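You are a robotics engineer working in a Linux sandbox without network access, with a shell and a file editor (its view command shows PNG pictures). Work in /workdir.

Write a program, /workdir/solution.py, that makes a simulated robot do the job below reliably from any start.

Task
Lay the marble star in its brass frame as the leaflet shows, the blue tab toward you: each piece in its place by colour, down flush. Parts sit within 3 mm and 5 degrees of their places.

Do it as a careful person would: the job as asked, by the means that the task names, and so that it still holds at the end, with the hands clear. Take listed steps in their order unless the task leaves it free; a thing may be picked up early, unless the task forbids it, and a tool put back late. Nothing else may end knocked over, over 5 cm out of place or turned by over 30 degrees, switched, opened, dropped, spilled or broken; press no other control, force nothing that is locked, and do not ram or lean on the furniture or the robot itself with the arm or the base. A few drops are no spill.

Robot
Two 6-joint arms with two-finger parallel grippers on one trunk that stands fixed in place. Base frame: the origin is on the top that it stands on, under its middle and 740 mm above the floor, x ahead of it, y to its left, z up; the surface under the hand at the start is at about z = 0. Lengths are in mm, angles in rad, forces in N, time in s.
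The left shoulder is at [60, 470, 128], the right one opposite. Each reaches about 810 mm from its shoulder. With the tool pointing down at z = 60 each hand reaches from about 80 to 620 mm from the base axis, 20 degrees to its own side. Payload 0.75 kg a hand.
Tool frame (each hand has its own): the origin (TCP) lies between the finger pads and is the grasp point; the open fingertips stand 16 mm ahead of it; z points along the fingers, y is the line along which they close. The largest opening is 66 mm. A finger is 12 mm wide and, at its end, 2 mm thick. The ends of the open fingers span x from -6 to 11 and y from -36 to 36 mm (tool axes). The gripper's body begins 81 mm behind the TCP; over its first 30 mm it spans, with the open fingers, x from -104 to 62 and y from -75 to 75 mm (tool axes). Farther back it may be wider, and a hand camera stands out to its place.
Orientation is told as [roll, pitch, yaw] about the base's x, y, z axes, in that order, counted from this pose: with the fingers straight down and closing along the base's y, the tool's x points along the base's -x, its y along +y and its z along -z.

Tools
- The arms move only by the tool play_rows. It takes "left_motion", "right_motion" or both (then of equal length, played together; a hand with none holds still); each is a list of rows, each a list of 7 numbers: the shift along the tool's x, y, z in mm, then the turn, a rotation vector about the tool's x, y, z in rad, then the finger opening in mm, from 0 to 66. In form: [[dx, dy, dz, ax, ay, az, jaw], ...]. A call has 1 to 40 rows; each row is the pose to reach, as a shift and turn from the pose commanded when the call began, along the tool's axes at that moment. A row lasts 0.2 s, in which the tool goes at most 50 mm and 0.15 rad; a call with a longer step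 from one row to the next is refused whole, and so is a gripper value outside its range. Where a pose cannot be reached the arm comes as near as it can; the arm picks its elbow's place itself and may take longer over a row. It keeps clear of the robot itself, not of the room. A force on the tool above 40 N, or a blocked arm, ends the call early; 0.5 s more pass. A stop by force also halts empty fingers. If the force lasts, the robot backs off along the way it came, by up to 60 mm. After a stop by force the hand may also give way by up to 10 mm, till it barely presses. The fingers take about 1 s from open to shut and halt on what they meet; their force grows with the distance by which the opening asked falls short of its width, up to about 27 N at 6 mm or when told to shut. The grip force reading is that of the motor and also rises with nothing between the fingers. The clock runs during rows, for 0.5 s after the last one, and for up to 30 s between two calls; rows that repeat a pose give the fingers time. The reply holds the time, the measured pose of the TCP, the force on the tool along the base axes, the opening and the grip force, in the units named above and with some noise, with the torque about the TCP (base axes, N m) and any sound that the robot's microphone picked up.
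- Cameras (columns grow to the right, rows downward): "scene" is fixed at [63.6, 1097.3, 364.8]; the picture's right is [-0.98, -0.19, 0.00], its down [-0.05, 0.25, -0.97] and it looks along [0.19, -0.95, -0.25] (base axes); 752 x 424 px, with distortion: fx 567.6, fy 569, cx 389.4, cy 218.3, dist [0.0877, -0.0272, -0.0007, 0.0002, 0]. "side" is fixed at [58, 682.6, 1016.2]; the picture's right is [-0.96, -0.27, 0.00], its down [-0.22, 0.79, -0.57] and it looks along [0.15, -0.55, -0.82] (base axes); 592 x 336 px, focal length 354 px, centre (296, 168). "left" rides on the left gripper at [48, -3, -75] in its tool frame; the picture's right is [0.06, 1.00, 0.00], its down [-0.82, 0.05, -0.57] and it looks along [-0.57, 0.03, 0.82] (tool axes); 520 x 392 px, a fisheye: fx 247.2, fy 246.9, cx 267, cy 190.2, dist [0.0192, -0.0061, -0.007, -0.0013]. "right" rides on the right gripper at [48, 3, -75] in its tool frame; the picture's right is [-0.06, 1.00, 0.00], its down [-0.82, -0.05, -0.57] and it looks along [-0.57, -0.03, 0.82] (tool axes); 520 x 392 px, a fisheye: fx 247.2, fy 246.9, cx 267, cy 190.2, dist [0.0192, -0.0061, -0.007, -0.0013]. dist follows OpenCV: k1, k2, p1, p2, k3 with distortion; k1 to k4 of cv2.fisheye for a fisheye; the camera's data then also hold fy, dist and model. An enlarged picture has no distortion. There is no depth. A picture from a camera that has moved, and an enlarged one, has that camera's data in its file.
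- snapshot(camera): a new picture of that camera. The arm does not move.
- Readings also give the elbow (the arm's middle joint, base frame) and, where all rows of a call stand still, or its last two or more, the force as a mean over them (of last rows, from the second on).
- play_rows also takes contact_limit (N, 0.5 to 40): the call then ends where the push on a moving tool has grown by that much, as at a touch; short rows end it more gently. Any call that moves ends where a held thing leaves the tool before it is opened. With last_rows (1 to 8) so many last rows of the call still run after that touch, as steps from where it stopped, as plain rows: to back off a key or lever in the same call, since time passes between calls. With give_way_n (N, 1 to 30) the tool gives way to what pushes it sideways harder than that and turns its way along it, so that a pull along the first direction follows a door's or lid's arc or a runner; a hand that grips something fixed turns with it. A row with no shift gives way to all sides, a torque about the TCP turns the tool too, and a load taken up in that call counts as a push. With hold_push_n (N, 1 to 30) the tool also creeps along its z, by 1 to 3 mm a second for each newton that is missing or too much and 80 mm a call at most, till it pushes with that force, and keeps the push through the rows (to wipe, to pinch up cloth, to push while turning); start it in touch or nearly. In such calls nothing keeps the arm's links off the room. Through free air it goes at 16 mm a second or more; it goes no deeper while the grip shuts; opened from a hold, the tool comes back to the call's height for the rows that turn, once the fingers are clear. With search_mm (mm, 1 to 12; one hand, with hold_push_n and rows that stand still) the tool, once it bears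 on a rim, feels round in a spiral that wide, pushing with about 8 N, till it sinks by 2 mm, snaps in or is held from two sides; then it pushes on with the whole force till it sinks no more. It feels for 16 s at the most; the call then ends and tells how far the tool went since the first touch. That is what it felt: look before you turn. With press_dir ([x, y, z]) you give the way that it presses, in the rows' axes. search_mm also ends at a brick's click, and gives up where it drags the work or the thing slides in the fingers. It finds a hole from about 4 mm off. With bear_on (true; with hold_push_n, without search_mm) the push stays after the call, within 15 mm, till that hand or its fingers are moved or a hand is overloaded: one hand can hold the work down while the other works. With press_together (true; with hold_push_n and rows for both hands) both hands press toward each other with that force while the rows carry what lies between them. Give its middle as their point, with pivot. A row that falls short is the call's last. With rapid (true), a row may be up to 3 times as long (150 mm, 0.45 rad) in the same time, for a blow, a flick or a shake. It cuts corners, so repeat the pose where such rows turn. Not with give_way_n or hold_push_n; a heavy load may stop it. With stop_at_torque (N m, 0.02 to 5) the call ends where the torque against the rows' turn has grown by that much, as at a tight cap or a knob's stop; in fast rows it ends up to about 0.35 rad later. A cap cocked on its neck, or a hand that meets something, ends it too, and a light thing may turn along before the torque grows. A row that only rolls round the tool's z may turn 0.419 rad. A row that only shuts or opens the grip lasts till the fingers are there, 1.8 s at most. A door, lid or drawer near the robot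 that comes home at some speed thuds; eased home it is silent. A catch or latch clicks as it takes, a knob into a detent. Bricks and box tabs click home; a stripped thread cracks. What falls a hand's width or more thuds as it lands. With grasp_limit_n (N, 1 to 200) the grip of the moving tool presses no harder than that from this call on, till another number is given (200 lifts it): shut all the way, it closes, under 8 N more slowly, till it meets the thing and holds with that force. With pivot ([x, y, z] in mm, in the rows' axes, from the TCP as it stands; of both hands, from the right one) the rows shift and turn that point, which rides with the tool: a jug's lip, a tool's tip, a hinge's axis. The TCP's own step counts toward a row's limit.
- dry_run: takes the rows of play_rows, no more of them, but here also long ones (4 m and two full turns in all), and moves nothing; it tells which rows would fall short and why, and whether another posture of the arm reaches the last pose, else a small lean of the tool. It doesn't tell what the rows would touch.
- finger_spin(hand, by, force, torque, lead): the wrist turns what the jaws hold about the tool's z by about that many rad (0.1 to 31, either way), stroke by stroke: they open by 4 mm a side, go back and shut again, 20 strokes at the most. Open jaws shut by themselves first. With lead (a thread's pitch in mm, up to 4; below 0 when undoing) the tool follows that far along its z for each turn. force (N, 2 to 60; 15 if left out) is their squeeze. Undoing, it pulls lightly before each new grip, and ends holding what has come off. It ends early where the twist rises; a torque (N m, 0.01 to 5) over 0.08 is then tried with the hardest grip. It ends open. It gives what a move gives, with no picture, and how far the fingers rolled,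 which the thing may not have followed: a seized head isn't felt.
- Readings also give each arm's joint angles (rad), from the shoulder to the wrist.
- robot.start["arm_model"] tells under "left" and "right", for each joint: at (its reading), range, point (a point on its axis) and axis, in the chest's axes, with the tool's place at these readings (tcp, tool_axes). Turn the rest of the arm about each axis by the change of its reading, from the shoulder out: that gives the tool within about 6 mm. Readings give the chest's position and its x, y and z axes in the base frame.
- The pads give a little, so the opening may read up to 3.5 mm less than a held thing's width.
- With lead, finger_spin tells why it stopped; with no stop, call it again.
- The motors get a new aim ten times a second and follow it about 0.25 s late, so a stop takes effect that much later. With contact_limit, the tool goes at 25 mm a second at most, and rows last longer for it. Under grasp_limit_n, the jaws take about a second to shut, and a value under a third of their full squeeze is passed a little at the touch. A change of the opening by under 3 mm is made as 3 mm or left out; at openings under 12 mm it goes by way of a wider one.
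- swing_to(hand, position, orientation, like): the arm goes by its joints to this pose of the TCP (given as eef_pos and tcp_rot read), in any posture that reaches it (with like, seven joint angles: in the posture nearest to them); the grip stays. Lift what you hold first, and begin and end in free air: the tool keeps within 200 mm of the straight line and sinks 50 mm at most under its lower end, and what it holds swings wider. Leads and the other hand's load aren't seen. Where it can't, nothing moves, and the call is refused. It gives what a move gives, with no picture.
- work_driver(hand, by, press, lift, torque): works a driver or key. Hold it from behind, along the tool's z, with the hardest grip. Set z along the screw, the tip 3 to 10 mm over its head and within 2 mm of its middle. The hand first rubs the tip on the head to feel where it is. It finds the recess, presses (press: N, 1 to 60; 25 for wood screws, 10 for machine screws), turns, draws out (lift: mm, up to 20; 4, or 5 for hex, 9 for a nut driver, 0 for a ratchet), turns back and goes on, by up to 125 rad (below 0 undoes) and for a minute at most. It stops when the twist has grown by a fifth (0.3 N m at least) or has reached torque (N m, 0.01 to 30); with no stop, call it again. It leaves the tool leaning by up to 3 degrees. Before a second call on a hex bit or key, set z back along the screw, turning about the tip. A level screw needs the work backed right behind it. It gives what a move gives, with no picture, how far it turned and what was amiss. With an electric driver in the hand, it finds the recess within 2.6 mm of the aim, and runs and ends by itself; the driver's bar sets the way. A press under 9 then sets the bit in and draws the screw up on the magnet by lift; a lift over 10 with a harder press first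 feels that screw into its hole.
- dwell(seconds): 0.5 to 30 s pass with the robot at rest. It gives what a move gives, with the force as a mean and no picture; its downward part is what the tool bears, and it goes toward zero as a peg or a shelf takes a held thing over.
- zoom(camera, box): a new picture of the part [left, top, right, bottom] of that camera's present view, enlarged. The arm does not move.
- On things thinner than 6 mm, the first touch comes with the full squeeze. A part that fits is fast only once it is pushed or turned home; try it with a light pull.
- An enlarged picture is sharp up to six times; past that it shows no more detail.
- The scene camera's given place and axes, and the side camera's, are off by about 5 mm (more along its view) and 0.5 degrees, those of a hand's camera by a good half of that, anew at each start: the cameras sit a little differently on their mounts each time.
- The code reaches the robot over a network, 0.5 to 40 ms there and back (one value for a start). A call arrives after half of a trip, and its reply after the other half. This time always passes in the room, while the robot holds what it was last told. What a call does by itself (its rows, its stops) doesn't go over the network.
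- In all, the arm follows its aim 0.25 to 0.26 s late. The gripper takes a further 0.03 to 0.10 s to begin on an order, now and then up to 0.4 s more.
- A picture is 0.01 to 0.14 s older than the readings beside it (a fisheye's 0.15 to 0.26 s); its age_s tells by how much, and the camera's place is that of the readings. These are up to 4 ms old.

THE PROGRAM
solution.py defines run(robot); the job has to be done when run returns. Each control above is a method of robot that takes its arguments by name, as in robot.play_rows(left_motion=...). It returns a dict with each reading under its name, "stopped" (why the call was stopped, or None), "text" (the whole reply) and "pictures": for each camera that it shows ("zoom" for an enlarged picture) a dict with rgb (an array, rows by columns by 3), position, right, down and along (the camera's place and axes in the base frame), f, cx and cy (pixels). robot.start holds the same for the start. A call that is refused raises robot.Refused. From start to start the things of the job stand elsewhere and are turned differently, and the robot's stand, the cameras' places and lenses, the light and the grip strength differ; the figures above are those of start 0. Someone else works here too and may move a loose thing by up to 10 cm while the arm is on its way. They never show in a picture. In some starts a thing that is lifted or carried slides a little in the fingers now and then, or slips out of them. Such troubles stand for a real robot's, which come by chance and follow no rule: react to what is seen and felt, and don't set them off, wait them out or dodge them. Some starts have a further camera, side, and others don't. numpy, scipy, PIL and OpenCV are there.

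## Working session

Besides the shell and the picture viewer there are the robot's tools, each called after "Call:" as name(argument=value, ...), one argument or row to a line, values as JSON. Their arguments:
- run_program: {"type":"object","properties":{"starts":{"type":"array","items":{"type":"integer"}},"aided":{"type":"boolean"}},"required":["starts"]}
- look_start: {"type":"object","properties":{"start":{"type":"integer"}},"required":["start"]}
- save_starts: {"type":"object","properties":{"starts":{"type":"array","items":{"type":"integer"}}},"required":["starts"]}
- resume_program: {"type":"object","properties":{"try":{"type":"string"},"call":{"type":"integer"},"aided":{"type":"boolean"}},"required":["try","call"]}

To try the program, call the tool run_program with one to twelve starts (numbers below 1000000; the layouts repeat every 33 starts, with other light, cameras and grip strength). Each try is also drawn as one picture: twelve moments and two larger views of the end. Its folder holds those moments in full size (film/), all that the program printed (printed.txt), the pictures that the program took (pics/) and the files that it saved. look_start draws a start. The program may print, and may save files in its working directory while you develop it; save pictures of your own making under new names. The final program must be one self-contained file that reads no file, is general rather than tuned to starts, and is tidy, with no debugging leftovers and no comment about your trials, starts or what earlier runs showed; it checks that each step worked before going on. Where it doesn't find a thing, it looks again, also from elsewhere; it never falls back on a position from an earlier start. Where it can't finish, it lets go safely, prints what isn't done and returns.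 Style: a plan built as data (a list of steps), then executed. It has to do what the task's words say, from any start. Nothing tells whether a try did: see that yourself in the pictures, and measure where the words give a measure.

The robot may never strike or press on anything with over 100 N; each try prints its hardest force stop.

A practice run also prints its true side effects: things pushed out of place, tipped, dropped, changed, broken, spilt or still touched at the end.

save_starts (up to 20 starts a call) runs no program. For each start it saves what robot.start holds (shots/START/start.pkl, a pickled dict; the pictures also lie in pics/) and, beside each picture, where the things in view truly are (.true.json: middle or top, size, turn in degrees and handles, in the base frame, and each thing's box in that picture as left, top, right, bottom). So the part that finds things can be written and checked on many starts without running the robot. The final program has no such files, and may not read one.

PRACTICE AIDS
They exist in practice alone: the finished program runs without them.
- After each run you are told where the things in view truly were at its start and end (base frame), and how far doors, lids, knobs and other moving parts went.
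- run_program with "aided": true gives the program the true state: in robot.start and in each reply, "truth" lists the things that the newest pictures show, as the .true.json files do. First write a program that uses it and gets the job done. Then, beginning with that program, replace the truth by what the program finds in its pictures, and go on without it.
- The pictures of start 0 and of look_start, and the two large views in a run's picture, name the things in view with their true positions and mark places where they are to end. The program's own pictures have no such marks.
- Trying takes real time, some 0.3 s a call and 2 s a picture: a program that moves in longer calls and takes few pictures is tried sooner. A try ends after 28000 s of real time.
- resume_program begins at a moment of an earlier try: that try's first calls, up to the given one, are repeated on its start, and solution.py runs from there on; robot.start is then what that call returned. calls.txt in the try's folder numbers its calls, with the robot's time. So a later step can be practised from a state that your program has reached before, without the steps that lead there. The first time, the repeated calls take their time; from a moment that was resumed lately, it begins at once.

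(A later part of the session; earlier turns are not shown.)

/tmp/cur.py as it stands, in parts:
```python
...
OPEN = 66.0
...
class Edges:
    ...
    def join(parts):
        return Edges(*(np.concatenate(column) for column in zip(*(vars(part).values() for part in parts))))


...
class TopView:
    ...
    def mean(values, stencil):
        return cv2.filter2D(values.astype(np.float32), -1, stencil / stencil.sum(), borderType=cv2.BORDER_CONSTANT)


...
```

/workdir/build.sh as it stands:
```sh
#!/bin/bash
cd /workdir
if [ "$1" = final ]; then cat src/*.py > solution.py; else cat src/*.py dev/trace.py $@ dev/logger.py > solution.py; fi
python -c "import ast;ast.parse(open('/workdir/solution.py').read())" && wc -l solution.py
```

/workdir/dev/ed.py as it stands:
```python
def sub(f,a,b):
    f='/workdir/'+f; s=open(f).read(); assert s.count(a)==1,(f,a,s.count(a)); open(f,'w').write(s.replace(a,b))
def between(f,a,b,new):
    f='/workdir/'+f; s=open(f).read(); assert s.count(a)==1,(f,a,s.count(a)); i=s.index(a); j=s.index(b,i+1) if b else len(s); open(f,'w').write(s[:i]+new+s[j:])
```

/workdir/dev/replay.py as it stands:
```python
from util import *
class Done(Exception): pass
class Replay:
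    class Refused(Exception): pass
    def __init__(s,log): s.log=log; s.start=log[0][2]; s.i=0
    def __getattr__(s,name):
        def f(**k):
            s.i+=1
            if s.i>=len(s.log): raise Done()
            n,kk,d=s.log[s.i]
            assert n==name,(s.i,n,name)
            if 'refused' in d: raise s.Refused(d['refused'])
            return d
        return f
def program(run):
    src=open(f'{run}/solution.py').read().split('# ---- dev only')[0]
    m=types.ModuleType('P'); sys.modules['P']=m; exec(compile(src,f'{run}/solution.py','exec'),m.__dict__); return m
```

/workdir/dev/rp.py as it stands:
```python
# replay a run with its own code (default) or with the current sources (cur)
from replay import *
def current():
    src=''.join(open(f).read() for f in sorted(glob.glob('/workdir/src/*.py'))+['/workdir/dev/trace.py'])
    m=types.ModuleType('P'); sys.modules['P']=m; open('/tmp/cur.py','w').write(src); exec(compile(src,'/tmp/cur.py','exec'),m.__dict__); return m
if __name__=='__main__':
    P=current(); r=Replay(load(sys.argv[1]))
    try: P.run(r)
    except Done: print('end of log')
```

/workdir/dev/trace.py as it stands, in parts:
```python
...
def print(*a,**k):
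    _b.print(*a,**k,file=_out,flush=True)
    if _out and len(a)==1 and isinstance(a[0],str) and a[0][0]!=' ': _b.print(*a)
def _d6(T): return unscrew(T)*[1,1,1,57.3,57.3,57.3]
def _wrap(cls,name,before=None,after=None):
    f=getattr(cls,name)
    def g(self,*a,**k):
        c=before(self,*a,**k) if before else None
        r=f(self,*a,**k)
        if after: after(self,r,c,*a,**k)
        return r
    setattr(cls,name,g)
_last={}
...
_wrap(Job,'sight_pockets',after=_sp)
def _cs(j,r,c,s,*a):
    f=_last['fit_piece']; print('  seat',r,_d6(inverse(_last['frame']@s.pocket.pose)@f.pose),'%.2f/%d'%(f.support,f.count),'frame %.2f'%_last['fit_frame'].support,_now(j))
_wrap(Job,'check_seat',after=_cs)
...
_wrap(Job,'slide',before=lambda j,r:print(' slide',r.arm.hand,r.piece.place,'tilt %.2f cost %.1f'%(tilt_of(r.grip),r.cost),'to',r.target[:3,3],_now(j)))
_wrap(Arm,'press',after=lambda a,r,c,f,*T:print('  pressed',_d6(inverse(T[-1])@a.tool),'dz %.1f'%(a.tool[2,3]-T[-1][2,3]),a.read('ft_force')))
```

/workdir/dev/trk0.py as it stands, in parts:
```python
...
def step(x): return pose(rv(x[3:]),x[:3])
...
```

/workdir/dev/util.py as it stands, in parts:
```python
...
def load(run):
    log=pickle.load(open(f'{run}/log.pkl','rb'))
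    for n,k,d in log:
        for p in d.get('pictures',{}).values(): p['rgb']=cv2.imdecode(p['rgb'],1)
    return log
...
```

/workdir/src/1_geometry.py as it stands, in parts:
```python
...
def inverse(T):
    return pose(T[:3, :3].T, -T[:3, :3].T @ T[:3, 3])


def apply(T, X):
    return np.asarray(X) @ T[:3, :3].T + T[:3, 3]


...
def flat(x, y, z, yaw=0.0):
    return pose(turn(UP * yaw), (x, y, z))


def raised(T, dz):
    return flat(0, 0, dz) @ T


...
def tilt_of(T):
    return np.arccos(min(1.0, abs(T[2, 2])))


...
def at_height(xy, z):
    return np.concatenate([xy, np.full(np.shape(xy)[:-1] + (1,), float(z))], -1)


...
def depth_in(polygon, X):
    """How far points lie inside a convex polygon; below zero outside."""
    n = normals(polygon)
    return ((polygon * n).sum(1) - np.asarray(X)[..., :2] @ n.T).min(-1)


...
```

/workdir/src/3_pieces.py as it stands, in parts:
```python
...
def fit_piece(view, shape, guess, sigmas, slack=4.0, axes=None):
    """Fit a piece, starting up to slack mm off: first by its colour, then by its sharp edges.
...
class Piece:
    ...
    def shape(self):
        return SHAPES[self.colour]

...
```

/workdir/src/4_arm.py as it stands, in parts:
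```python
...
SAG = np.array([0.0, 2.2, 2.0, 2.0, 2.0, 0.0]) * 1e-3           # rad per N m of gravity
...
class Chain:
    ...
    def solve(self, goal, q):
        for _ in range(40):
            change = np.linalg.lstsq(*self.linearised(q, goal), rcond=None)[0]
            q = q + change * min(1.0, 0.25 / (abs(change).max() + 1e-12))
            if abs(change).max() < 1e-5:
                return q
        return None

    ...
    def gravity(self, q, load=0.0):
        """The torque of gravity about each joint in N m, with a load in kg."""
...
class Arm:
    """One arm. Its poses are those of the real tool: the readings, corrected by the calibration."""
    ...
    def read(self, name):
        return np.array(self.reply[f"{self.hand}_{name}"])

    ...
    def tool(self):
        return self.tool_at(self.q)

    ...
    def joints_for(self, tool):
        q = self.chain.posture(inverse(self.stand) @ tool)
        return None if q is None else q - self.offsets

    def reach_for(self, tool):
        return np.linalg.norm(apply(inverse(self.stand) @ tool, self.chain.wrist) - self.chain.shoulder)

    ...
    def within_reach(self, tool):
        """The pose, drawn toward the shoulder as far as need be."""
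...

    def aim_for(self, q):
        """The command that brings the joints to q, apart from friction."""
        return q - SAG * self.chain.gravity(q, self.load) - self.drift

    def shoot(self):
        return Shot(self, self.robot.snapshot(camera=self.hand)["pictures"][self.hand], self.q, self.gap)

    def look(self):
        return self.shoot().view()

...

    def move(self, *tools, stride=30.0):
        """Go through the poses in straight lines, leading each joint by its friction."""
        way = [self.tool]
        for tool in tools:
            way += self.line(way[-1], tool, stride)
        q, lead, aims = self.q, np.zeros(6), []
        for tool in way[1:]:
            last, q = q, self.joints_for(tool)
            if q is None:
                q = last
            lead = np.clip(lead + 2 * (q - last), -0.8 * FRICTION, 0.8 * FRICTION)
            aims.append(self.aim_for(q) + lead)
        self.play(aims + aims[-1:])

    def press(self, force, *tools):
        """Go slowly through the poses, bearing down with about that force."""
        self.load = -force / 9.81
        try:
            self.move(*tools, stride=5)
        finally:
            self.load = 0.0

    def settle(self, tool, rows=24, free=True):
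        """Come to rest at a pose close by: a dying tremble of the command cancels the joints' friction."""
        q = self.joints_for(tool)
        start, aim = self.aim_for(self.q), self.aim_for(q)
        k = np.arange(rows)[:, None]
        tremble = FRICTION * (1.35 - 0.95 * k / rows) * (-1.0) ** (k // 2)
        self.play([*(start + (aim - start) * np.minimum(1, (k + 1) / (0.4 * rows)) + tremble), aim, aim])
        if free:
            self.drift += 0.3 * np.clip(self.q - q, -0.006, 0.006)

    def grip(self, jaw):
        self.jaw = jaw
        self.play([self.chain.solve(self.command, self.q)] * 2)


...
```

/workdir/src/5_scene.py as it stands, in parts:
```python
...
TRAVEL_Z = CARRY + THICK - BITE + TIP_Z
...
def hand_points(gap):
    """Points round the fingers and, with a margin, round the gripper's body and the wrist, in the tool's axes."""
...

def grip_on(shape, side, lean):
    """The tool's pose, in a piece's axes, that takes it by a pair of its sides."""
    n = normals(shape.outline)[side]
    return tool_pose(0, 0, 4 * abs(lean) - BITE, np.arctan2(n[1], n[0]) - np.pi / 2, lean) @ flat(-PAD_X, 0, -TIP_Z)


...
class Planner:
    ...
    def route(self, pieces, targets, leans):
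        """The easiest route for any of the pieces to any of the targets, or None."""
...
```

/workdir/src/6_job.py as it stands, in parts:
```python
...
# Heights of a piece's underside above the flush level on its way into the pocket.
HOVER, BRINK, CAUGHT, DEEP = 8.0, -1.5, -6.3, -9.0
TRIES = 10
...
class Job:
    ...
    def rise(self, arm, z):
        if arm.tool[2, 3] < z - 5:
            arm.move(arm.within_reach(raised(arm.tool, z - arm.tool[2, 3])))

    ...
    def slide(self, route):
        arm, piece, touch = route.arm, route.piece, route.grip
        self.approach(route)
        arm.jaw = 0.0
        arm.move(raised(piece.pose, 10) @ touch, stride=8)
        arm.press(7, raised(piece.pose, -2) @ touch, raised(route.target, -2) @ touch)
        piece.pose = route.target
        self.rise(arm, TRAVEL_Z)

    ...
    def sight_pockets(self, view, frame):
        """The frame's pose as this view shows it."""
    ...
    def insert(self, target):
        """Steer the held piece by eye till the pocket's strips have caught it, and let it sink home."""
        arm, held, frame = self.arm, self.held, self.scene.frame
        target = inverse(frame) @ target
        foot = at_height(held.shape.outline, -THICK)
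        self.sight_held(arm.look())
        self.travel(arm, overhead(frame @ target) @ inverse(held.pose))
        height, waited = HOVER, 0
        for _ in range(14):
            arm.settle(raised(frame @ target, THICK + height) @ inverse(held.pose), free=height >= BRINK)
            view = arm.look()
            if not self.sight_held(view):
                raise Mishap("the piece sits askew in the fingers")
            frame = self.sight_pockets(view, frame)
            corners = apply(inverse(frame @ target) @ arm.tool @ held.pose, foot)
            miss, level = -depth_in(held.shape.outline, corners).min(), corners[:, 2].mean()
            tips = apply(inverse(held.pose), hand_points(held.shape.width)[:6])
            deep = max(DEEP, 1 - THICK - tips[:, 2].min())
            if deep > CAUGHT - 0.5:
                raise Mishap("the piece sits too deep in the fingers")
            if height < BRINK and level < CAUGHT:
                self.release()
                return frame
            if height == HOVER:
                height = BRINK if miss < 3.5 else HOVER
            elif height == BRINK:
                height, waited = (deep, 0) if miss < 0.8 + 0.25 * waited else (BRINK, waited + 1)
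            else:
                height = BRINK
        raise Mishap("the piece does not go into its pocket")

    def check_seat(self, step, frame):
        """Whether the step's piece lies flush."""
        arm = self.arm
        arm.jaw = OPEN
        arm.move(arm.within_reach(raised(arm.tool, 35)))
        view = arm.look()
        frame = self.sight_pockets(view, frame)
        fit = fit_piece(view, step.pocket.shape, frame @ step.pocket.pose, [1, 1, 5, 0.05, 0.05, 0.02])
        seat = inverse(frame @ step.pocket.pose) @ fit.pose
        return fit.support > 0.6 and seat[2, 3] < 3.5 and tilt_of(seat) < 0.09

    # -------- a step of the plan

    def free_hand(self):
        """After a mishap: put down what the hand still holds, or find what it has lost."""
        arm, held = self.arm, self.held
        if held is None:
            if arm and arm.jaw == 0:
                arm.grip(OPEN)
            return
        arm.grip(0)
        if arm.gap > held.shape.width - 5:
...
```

View /workdir/runs/012_start14/film.png

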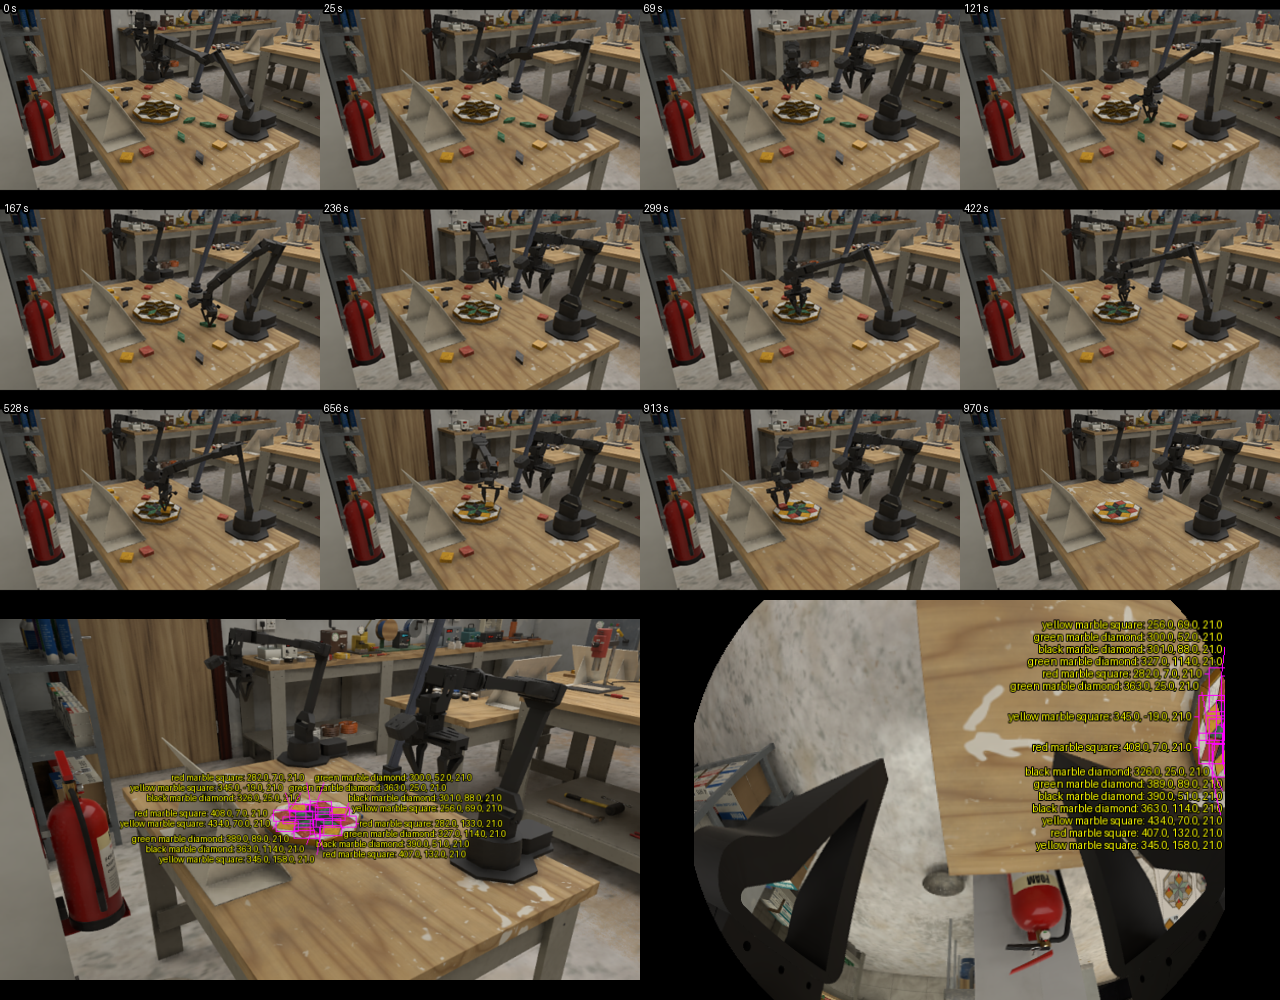

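```bash
cd /workdir && cat > dev/sq.sh <<'EOF'
sed -E 's/\[ +/[/g; s/ +/ /g; s/ +\]/]/g' "$@"
EOF
chmod +x dev/sq.sh; grep -n "does not go" runs/012_start2/trace.txt; awk '/== black diamond at 338/,/== black diamond at 68/' runs/012_start2/trace.txt | dev/sq.sh | head -32;  awk '/== yellow square at 0 /,/seat/' runs/012_start2/trace.txt | dev/sq.sh | head -32
```

```text
63:black diamond at 338 degrees: the piece does not go into its pocket
122:yellow square at 0 degrees: the piece does not go into its pocket
== black diamond at 338 degrees 7 t=348 #170
 pick right black [278.03 -203.98 9.14] lean 0.00 cost 0.3 to [337.81 1.03 30.] t=348 #170
 took: moved [0.25 -0.18 -0.41 0.17] gap 32.9
 held [0.2 0.31 0.11 -0.21 0.16 -0.14] sup 1.00/84 n1 held [0.12 0.27 0.05 -0.02 0.51 -0.15] sup 0.92/76 n1 | frame 0.91/158 miss 1.02 level 9.2 [0.05 0.34 -0.11] F [8.5 14.2 1.6] t=376 #182
 held [0.33 0.31 -0.14 -0.22 0.23 -0.16] sup 0.94/78 n1 | frame 0.92/152 miss 1.17 level 1.2 [0.47 -0.23 0.04] F [6.6 11.4 1.] t=382 #184
 held [0.43 0.18 -0.68 0.16 1.59 -0.34] sup 0.87/72 n1 | frame 0.90/130 miss 1.41 level -0.2 [-0.85 1.18 0.32] F [-3.2 -4.8 -2.6] t=388 #186
 held [0.43 0.28 -0.29 -0.31 0.39 -0.05] sup 0.98/80 n1 | frame 0.86/113 miss 1.03 level -3.9 [0.71 -1.12 -0.5] F [1.9 4. -2.3] t=394 #188
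 held [0.31 0.25 -0.18 -0.23 0.44 -0.08] sup 0.83/68 n1 | frame 0.87/122 miss 0.18 level -5.4 [0.05 0.14 -0.] F [1.1 1.3 -0.2] t=400 #190
 held [0.32 0.29 -0.17 -0.28 0.47 -0.1] sup 0.85/71 n1 | frame 0.86/121 miss 0.40 level -3.8 [-0.03 -0. -0.1] F [10.6 18. -0.4] t=406 #192
 held [0.43 0.07 -0.86 0.13 2.43 -0.43] sup 0.80/66 n1 | frame 0.89/125 miss 0.87 level -4.9 [-0.96 1.76 0.28] F [-0.1 0.5 -0.9] t=412 #194
 held [0.36 0.27 -0.37 -0.31 0.86 -0.16] sup 0.90/75 n1 | frame 0.90/118 miss 0.31 level -4.0 [0.87 -1.18 -0.08] F [6. 9.9 -2.9] t=418 #196
 held [0.31 0.29 -0.17 -0.24 0.76 0.02] sup 0.86/71 n1 | frame 0.89/117 miss 0.42 level -3.9 [0.25 -0.07 -0.08] F [0.2 1.4 0.8] t=423 #198
 held [0.24 0.29 -0.1 -0.23 0.98 -0.06] sup 0.94/78 n1 | frame 0.86/128 miss 0.73 level -0.1 [-0. 0.41 -0.] F [2.8 4. -1.4] t=429 #200
 held [0.3 0.31 -0.21 -0.24 1.1 -0.05] sup 0.89/74 n1 | frame 0.88/115 miss 0.68 level -5.6 [0.11 0.13 -0.02] F [5.3 9.6 1.] t=435 #202
 held [0.29 0.34 -0.24 -0.21 1.07 -0.01] sup 0.93/77 n1 | frame 0.92/131 miss 0.58 level -0.2 [0.09 -0.2 -0.01] F [2.7 4.7 -2.6] t=441 #204
 held [0.34 0.18 -0.59 -0.06 2.2 -0.26] sup 0.83/69 n1 | frame 0.85/109 miss 0.99 level -5.3 [-0.43 1.03 0.21] F [-7.6 -11.9 -4.3] t=447 #206
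 held [0.24 0.28 -0.27 -0.24 1.4 -0.1] sup 0.95/79 n1 | frame 0.89/117 miss 0.73 level -3.0 [0.5 -0.57 -0.19] F [9.2 14.6 -0.2] t=453 #208
black diamond at 338 degrees: the piece does not go into its pocket
 put down [360. -175. 18.] t=455 #210
 held [0.16 0.3 0.07 -0.18 0.91 0.05] sup 1.00/83 n1
 pick right black [127.82 -215.01 8.84] lean 0.00 cost 0.4 to [337.81 1.03 30.] t=461 #215
 took: moved [1.09 -1.7 0.92 -0.14] gap 32.9
 held [0.02 0.29 0.69 -0.07 -0.01 0.17] sup 1.00/84 n1 held [0.01 0.25 0.67 -0.03 0.51 0.1] sup 0.93/78 n1 | frame 0.91/162 miss 0.53 level 9.7 [0.37 -0.44 0.2] F [-2.8 -4.3 -3.4] t=480 #226
 held [0.06 0.24 0.38 -0.07 0.74 0.02] sup 0.92/77 n1 | frame 0.89/136 miss 0.45 level -0.0 [0.04 -0.34 -0.11] F [-2.8 -5.7 -2.5] t=486 #228
 held [0.41 -0.04 -0.68 0.29 2.52 -0.22] sup 0.91/75 n1 | frame 0.84/114 miss 0.55 level -8.2 [0.91 -1.43 0.31] F [0.7 1.2 -2.7] t=491 #230
 seat True [0.34 -0.17 2.05 -3.7 2.21 -0.32] 0.90/90 frame 0.89 t=494 #233
== black diamond at 158 degrees 3 t=494 #233
 pick right black [360. -175. 9.] lean 0.00 cost 0.6 to [249.11 37.95 30.] t=494 #233
 took: moved [-0.69 0.11 -1.07 -0.53] gap 32.9
 held [-0.15 0.04 0.28 0.27 -0.1 0.19] sup 1.00/81 n1 held [-0.19 0.24 -0.16 0.01 -0.14 -0.01] sup 0.89/72 n1 | frame 0.89/158 miss 0.75 level 7.9 [0.04 -0.17 0.31] F [0. -0.3 -3.] t=519 #245
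 held [-0.11 0.16 -0.1 -0.01 -0.24 0.02] sup 0.84/68 n1 | frame 0.92/141 miss 0.33 level -0.6 [0.12 -0.04 0.1] F [-2.8 -7.1 -2.9] t=524 #247
 held [0.36 -0.02 -0.61 -0.08 -0.01 -0.12] sup 0.91/74 n1 | frame 0.90/130 miss 0.40 level -8.4 [0.07 0.16 0.16] F [0.8 -0.1 -1.7] t=530 #249
== yellow square at 0 degrees 8 t=689 #320
 pick right yellow [461.18 -309.57 8.5] lean 0.30 cost 1.3 to [382.23 19.33 30.] t=689 #320
 took: moved [0.74 -0.03 -1.36 0.01] gap 48.3
 held [-0.81 0.22 -0.49 -0.12 -0.36 -0.05] sup 0.89/70 n1 held [-0.61 0.19 -1.06 -0.04 -0.07 0.02] sup 0.85/66 n1 | frame 0.79/59 miss 0.63 level 11.2 [-0.39 0.01 0.11] F [1.3 1. -2.2] t=710 #331
 held [-0.62 0.19 -0.92 -0.03 -0.14 -0.07] sup 0.92/72 n1 | frame 0.80/49 miss 1.72 level -2.5 [0.63 0.23 0.03] F [-1. -2.9 -3.2] t=716 #333
 held [-0.61 0.19 -1.02 0.06 -0.03 0.02] sup 0.92/72 n1 | frame 0.83/49 miss 1.15 level -3.4 [0.05 0.16 -0.18] F [8.6 13.4 -0.6] t=722 #335
 held [-0.58 0.28 -0.99 0.02 -0.01 -0.03] sup 0.92/72 n1 | frame 0.82/45 miss 0.99 level -4.3 [0.21 0.07 0.16] F [8.5 13.8 -1.7] t=728 #337
 held [-0.12 0.37 -1.83 0.18 0.72 0.16] sup 0.86/67 n1 | frame 0.80/44 miss 0.69 level -5.3 [0.82 0.46 -0.24] F [6.5 9.5 1.1] t=734 #339
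 held [-0.84 0.17 -0.5 -0.09 -0.35 -0.03] sup 0.91/72 n1 | frame 0.87/45 miss 1.18 level -5.6 [-0.72 -0.52 0.25] F [2.5 4.5 -4.1] t=740 #341
 held [-0.67 0.16 -0.83 0.01 -0.16 0.03] sup 0.92/73 n1 | frame 0.85/52 miss 0.84 level 0.2 [-0.22 -0.14 -0.3] F [7.7 11.3 0.1] t=746 #343
 held [-0.69 0.2 -0.8 0.01 -0.07 -0.03] sup 0.94/74 n1 | frame 0.86/49 miss 0.55 level -4.0 [-0.08 -0.11 0.19] F [1.8 1.8 -0.7] t=752 #345
 held [-0.63 0.27 -1.1 0.2 0.19 0.12] sup 0.94/74 n1 | frame 0.84/48 miss 1.11 level -1.7 [-0.05 0.59 -0.32] F [-2.1 -2.4 -3.5] t=758 #347
 held [-0.74 0.13 -0.69 -0.04 -0.25 -0.02] sup 0.90/71 n1 | frame 0.86/48 miss 0.86 level -2.4 [0.21 -0.07 0.13] F [-1.9 -2. -2.6] t=764 #349
 held [-0.82 0.19 -0.48 -0.11 -0.31 -0.05] sup 0.94/74 n1 | frame 0.77/43 miss 0.93 level -5.2 [0.12 -0.46 0.06] F [-0.6 -1.4 -0.8] t=769 #351
 held [-0.63 0.25 -0.93 0.09 -0.01 -0.03] sup 0.92/72 n1 | frame 0.83/49 miss 0.88 level -1.3 [-0. 0.49 -0.23] F [2. 1.5 -1.8] t=775 #353
 held [-0.63 0.2 -0.95 0.1 -0.05 0.] sup 0.91/71 n1 | frame 0.84/52 miss 0.62 level -1.4 [0.05 -0.22 -0.1] F [1.1 3.4 -2.2] t=781 #355
 held [-0.8 0.19 -0.58 -0.07 -0.21 -0.1] sup 0.91/72 n1 | frame 0.80/44 miss 1.07 level -5.2 [-0.09 -0.37 0.29] F [-4.1 -6.6 -1.6] t=787 #357
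yellow square at 0 degrees: the piece does not go into its pocket
 put down [375. -175. 18.] t=789 #359
 held [-0.72 0.24 -1.54 -0.01 1.43 0.17] sup 0.91/72 n1
 pick right yellow [375. -175. 9.] lean 0.30 cost 1.2 to [382.23 19.33 30.] t=796 #364
 took: moved [0.26 -0.11 -0.79 -0.27] gap 48.3
 held [0.84 0.24 0.63 -0.39 1.41 0.03] sup 0.90/71 n1 held [0.92 0.25 0.46 -0.2 1.62 0.09] sup 0.85/67 n1 | frame 0.88/76 miss 0.49 level 11.6 [-0.32 0.14 -0.29] F [-6.2 -8.5 -2.6] t=814 #375
 held [1.06 0.18 1.08 -0.07 -0.15 -0.02] sup 0.94/74 n1 | frame 0.81/52 miss 0.70 level -1.4 [-0.82 -1.03 0.08] F [-3.5 -6.2 -2.9] t=820 #377
 held [0.83 0.12 1.59 -0.17 -0.43 -0.1] sup 0.92/73 n1 | frame 0.79/45 miss 1.73 level -6.5 [-0.24 -0.61 0.27] F [1.1 1.5 -0.8] t=825 #379
 seat True [0.36 0.33 -0.02 0.09 -0.03 0.04] 0.83/83 frame 0.90 t=828 #382
```

```bash
cd /workdir/dev && cat > c6.py <<'EOF'
from rp import *
run=sys.argv[1]; P=current(); P.print=lambda *a,**k:None; rec=[]; cur={}
s0=P.Arm.settle
def settle(a,tool,rows=24,free=True):
    q0=a.q.copy(); s0(a,tool,rows,free); q=a.joints_for(tool)
    cur.update(hand=a.hand,free=free,rows=rows,err=a.tool[:3,3]-tool[:3,3],dq=(a.q-q)*1e3,drift=a.drift*1e3,F=a.read('ft_force'),reach=a.reach_for(tool),i=a.robot.i,q=q,q0=q0,qc=a.chain.solve(a.command,a.q),qe=a.q.copy())
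    if rows==16: rec.append(dict(cur))
P.Arm.settle=settle
p0=P.Job.sight_pockets
def sp(j,v,fr):
    r=p0(j,v,fr)
    if j.held is not None:
        T=P.inverse(r@P._last['target'])@j.arm.tool@j.held.pose; cs=P.apply(T,P.at_height(j.held.shape.outline,-18))
        rec.append(dict(cur,miss=-P.depth_in(j.held.shape.outline,cs).min(),level=cs[:,2].mean(),off=(r@P._last['target'])[:3,:3]@cs.mean(0),colour=j.held.colour,L=r,sup=P._last['fit_frame'].support,cnt=P._last['fit_frame'].count))
    return r
P.Job.sight_pockets=sp
try: P.run(Replay(load(run)))
except Done: pass
pickle.dump(rec,open(run+'/rec.pkl','wb'))
EOF
export OMP_NUM_THREADS=1 OPENBLAS_NUM_THREADS=1; (python c6.py ../runs/012_start2 &) ; python c6.py ../runs/012_start14; sleep 10; python - <<'EOF'
import pickle,numpy as np
np.set_printoptions(suppress=True,precision=1,linewidth=200)
for k in (2,14):
    R=pickle.load(open(f'../runs/012_start{k}/rec.pkl','rb'))
    for h in('left','right'):
        X=[r for r in R if r['hand']==h and r['free'] and r['rows']==24]
        print(k,h,len(X),'err',np.mean([r['err'] for r in X],0),np.std([r['err'] for r in X],0),'dq',np.mean([r['dq'] for r in X],0),np.std([r['dq'] for r in X],0),'miss',np.percentile([r['miss'] for r in X],[25,50,75,95]),'drift',X[-1]['drift'])
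    print(' '.join('%s%s:%.1f/%.1f/%.1f(%.0f)'%(r['hand'][0],r['colour'][0],a['miss'],r['miss'],r['level'],r['F'][2]) for a,r in zip(R,R[1:]) if not r['free']))
EOF
grep -E "slide|pressed|review|search" ../runs/012_start*/trace.txt | ./sq.sh; grep -h seat ../runs/012_start*/trace.txt | ./sq.sh | cut -d' ' -f3-12 | tr '\n' ';'
```

```text
2 left 22 err [-0. -0. -0.] [0.6 0.7 0.8] dq [ 0.  -0.1  0.2 -0.1 -0.3 -0.1] [0.9 1.8 2.4 1.8 2.3 1.6] miss [0.4 0.7 1.1 1.6] drift [ 0.6  0.9 -0.8 -1.7 -1.6 -0.5]
2 right 41 err [-0.   0.  -0.2] [0.6 0.6 1.6] dq [ 0.   0.6 -0.5  0.   0.3  0.1] [1.  2.8 2.5 2.2 3.1 2.6] miss [0.6 0.8 1.1 1.9] drift [ 0.7  2.7 -2.6 -2.7 -0.4  1.2]
lg:0.5/0.8/-7.8(-2) lg:0.7/0.7/-9.0(-2) rg:0.6/0.7/-6.1(1) rg:0.7/0.6/-6.8(1) lg:0.3/0.5/-7.3(0) lb:0.8/1.0/-6.2(-2) lb:1.0/0.5/-6.6(-1) rb:1.0/0.2/-5.4(-0) rb:0.4/0.9/-4.9(-1) rb:0.3/0.4/-3.9(1) rb:0.7/0.7/-5.6(1) rb:0.6/1.0/-5.3(-4) rb:0.5/0.6/-8.2(-3) rb:0.3/0.4/-8.4(-2) rb:0.5/0.2/-8.2(-0) ly:0.1/1.4/-6.2(-2) ly:0.6/0.6/-9.1(-4) ry:0.6/1.0/-8.7(-2) ry:1.0/0.7/-5.3(1) ry:0.8/0.6/-4.0(-1) ry:0.9/0.9/-5.2(-1) ry:0.6/1.1/-5.2(-2) ry:0.7/1.7/-6.5(-1) ly:0.7/0.5/-7.6(-1) lr:0.3/0.8/-7.6(-3) rr:1.3/1.1/-7.2(-2) lr:0.4/0.8/-8.2(-2) rr:0.3/0.9/-8.0(-4)
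14 left 26 err [ 0.1  0.1 -0.3] [0.5 0.5 0.9] dq [-0.3  0.3  0.6 -0.  -0.6 -0.1] [0.8 1.7 2.6 2.  2.6 2.6] miss [0.4 0.5 0.9 1.3] drift [-0.2 -0.9  1.  -1.5 -1.7 -0.2]
14 right 20 err [ 0.   0.  -0.4] [0.5 0.5 1.6] dq [-0.2  0.9 -0.3  0.4 -0.1 -0.7] [0.7 3.1 2.9 1.7 1.7 2.4] miss [0.5 0.6 0.8 1.7] drift [ 0.4  1.7 -1.  -0.1 -2.3 -0.5]
lg:0.5/0.2/-9.8(-5) lg:0.4/0.7/-7.8(0) lg:0.7/0.4/-7.4(2) rg:0.5/0.9/-6.8(-1) lb:0.4/0.5/-8.4(-1) lb:0.6/0.8/-8.3(-1) lb:0.3/0.5/-9.0(-1) rb:0.1/0.6/-7.5(-1) ly:0.4/0.6/-8.4(-0) ly:0.3/1.8/-10.6(-0) ry:0.6/0.7/-12.4(-4) ry:0.5/0.3/-7.0(-2) lr:0.7/1.2/-8.3(-2) lr:0.5/0.9/-7.3(-1) rr:0.7/0.9/-6.0(-2) rr:0.5/0.5/-5.7(-1) rr:0.6/0.8/-4.2(0) rr:0.5/0.5/-5.3(-4) rr:0.7/1.3/-6.5(-2) rr:0.5/0.6/-6.5(-1)
../runs/012_start14/trace.txt: slide right [648.23 -205.49 8.28] tilt 0.75 cost 0.9 to [595.15 -258.58 17.28] t=448 #226
../runs/012_start14/trace.txt: pressed [-4.17 3.76 0.9 -0.06 -0.46 0.1] dz 2.9 [14.2 3.6 1.4]
True [-0.22 0.23 -0.74 1.49 0.59 -0.1] 0.95/95 frame 0.98;True [-0.22 -0.43 -0.39 -0.63 2.65 0.07] 0.99/99 frame 0.97;True [0.4 -0.3 -0.21 -2.16 0.98 0.21] 0.93/93 frame 0.95;True [-0.04 -0.32 -0.53 -0.47 0.72 -0.14] 0.93/93 frame 0.95;True [0.52 0.4 2.82 -3.99 -0.69 -0.21] 0.82/82 frame 0.97;True [0.69 0.23 -0.51 -2.16 0.17 0.02] 0.84/84 frame 0.92;True [0.83 0.08 0.25 2.63 0.17 0.59] 0.84/84 frame 0.96;True [0.21 -0.39 -0.22 -2.21 1.01 -0.3] 0.99/99 frame 0.88;True [-0.21 0.1 -0.03 -1.94 1.83 -0.29] 1.00/100 frame 0.95;True [-0.21 0.13 0.21 0.56 0.51 -0.04] 1.00/100 frame 0.95;True [-0.02 0.28 0.07 0.07 0.52 -0.13] 0.83/83 frame 0.92;True [0.12 0.35 -0.47 0.8 1.04 0.12] 1.00/100 frame 0.93;True [-0.35 -0.4 -0.19 -1.39 -0.82 0.02] 0.99/99 frame 0.90;True [-0.25 0.02 -0.85 2.26 1.39 -0.24] 0.97/97 frame 0.89;True [-0.1 -0.11 -0.18 -0.09 -0.08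 -0.18] 0.72/72 frame 0.87;True [-0.38 -0.17 0.28 0.04 -0.75 0.06] 0.97/97 frame 0.94;True [0.17 -0.37 -1.24 -0.2 -0. -0.25] 0.99/99 frame 0.96;True [0.07 0.59 -0.99 -1.23 1.64 0.13] 0.98/98 frame 0.99;True [-0.49 0.13 -0.03 -0.58 3.6 0.34] 0.93/93 frame 0.94;True [0.51 -0.51 1.03 2.91 2.02 -0.47] 0.84/84 frame 0.97;True [0.09 0.19 2.91 -2.8 -0.82 -0.01] 0.96/96 frame 0.98;True [0.34 -0.17 2.05 -3.7 2.21 -0.32] 0.90/90 frame 0.89;True [0.49 0.43 -0.62 -2.55 -1.24 0.44] 0.72/72 frame 0.92;True [0.86 -0.12 0.1 -1.93 0.35 -0.69] 0.83/83 frame 0.90;True [0.34 -0.44 0.05 -0.8 1.1 -0.08] 1.00/100 frame 0.92;True [0.32 0.12 -0.25 0.89 0.73 0.24] 1.00/100 frame 0.96;True [0.36 0.33 -0.02 0.09 -0.03 0.04] 0.83/83 frame 0.90;True [0.01 0.16 -0.54 1.6 1.26 -0.02] 0.99/79 frame 0.94;True [0.16 -0.37 -1.22 -1.61 2.22 0.11] 1.00/100 frame 0.93;True [0.14 0.28 1.78 -1.56 -1.46 -0.01] 0.90/90 frame 0.93;True [-0.28 -0.42 -0.71 4.19 -0.26 -0.19] 1.00/100 frame 0.89;True [0.31 -0.05 0.36 -1.89 -0.39 0.11] 0.91/91 frame 0.93;
```

```bash
cd /workdir/dev && python - <<'EOF'
from ed import *
f='src/4_arm.py'
between(f,'    def aim_for(self, q):','    def shoot(self)','''    def aim_for(self, q, push=0.0):
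        """The command that brings the joints to q and bears down with the push, apart from friction."""
        return q - SAG * self.chain.gravity(q, self.load - push / 9.81) - self.drift

''')
between(f,'    def press(self, force','    def settle(self','')
sub(f,"def move(self, *tools, stride=30.0):","def move(self, *tools, stride=30.0, push=0.0):")
sub(f,"aims.append(self.aim_for(q) + lead)","aims.append(self.aim_for(q, push) + lead)")
f='src/6_job.py'
sub(f,"arm.press(7, raised(piece.pose, -2) @ touch, raised(route.target, -2) @ touch)","arm.move(raised(piece.pose, -2) @ touch, raised(route.target, -2) @ touch, stride=5, push=7)")
sub(f,"8.0, -1.5, -6.3, -9.0","8.0, -1.5, -6.8, -9.0")
sub(f,"if deep > CAUGHT - 0.5:","if deep > CAUGHT:")
sub(f,"for _ in range(14):","for _ in range(16):")
sub(f,'''            else:
                height = BRINK
''','''            else:
                height = height + deep - level if height > deep - 4.5 else BRINK
''')
between(f,'    def check_seat(self','    # -------- a step','''    def check_seat(self, step, frame):
        """Whether the step's piece lies flush; if it may not, it is pressed home and its height is felt."""
        arm = self.arm
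        arm.jaw = OPEN
        arm.move(arm.within_reach(raised(arm.tool, 35)))
        view = arm.look()
        frame = self.sight_pockets(view, frame)
        home = frame @ step.pocket.pose
        fit = fit_piece(view, step.pocket.shape, home, [1, 1, 5, 0.05, 0.05, 0.02])
        seat = inverse(home) @ fit.pose
        if fit.support > 0.7 and seat[2, 3] < 1.8 and tilt_of(seat) < 0.06:
            return True
        touch = flat(*(home[:3, 3] - fingertip(arm.tool))) @ arm.tool
        arm.grip(0)
        arm.move(raised(touch, 12), raised(touch, -2), stride=6, push=8)
        frame = self.sight_pockets(arm.look(), frame)
        height = apply(inverse(frame), fingertip(arm.tool))[2]
        self.rise(arm, TRAVEL_Z)
        return height < 2

''')
sub('src/5_scene.py','def grip_on(','''def fingertip(tool):
    """The lowest point of the shut fingers."""
    return min(apply(tool, hand_points(0)[:6]), key=lambda point: point[2])


def grip_on(''')
s=open('trace.py').read()
s=s[:s.index("_wrap(Arm,'press'")]
s+='''def _mv(a,r,c,*T,**k):
    if k.get('push'): print('  pressed',_d6(inverse(T[-1])@a.tool),'dz %.1f'%(a.tool[2,3]-T[-1][2,3]),a.read('ft_force')); _last['pressed']=1
_wrap(Arm,'move',after=_mv)
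def _sp2(j,r,c,*a):
    if _last.pop('pressed',0) and j.held is None: print('  felt %.1f'%apply(inverse(r),fingertip(j.arm.tool))[2],'%.2f/%d'%(_last['fit_frame'].support,_last['fit_frame'].count))
_wrap(Job,'sight_pockets',after=_sp2)
_wrap(Job,'check_seat',before=lambda j,*a:_last.pop('pressed',0))
'''
s=s.replace("def _cs(j,r,c,s,*a):\n    f=_last['fit_piece']; print('  seat',r,_d6(inverse(_last['frame']@s.pocket.pose)@f.pose)","def _cs(j,r,c,s,*a):\n    f=_last['fit_piece']; print('  seat',r,_d6(inverse(_last['frame']@s.pocket.pose)@f.pose)")
open('trace.py','w').write(s)
EOF
cd ..; ./build.sh
```

```text
1646 solution.py
```

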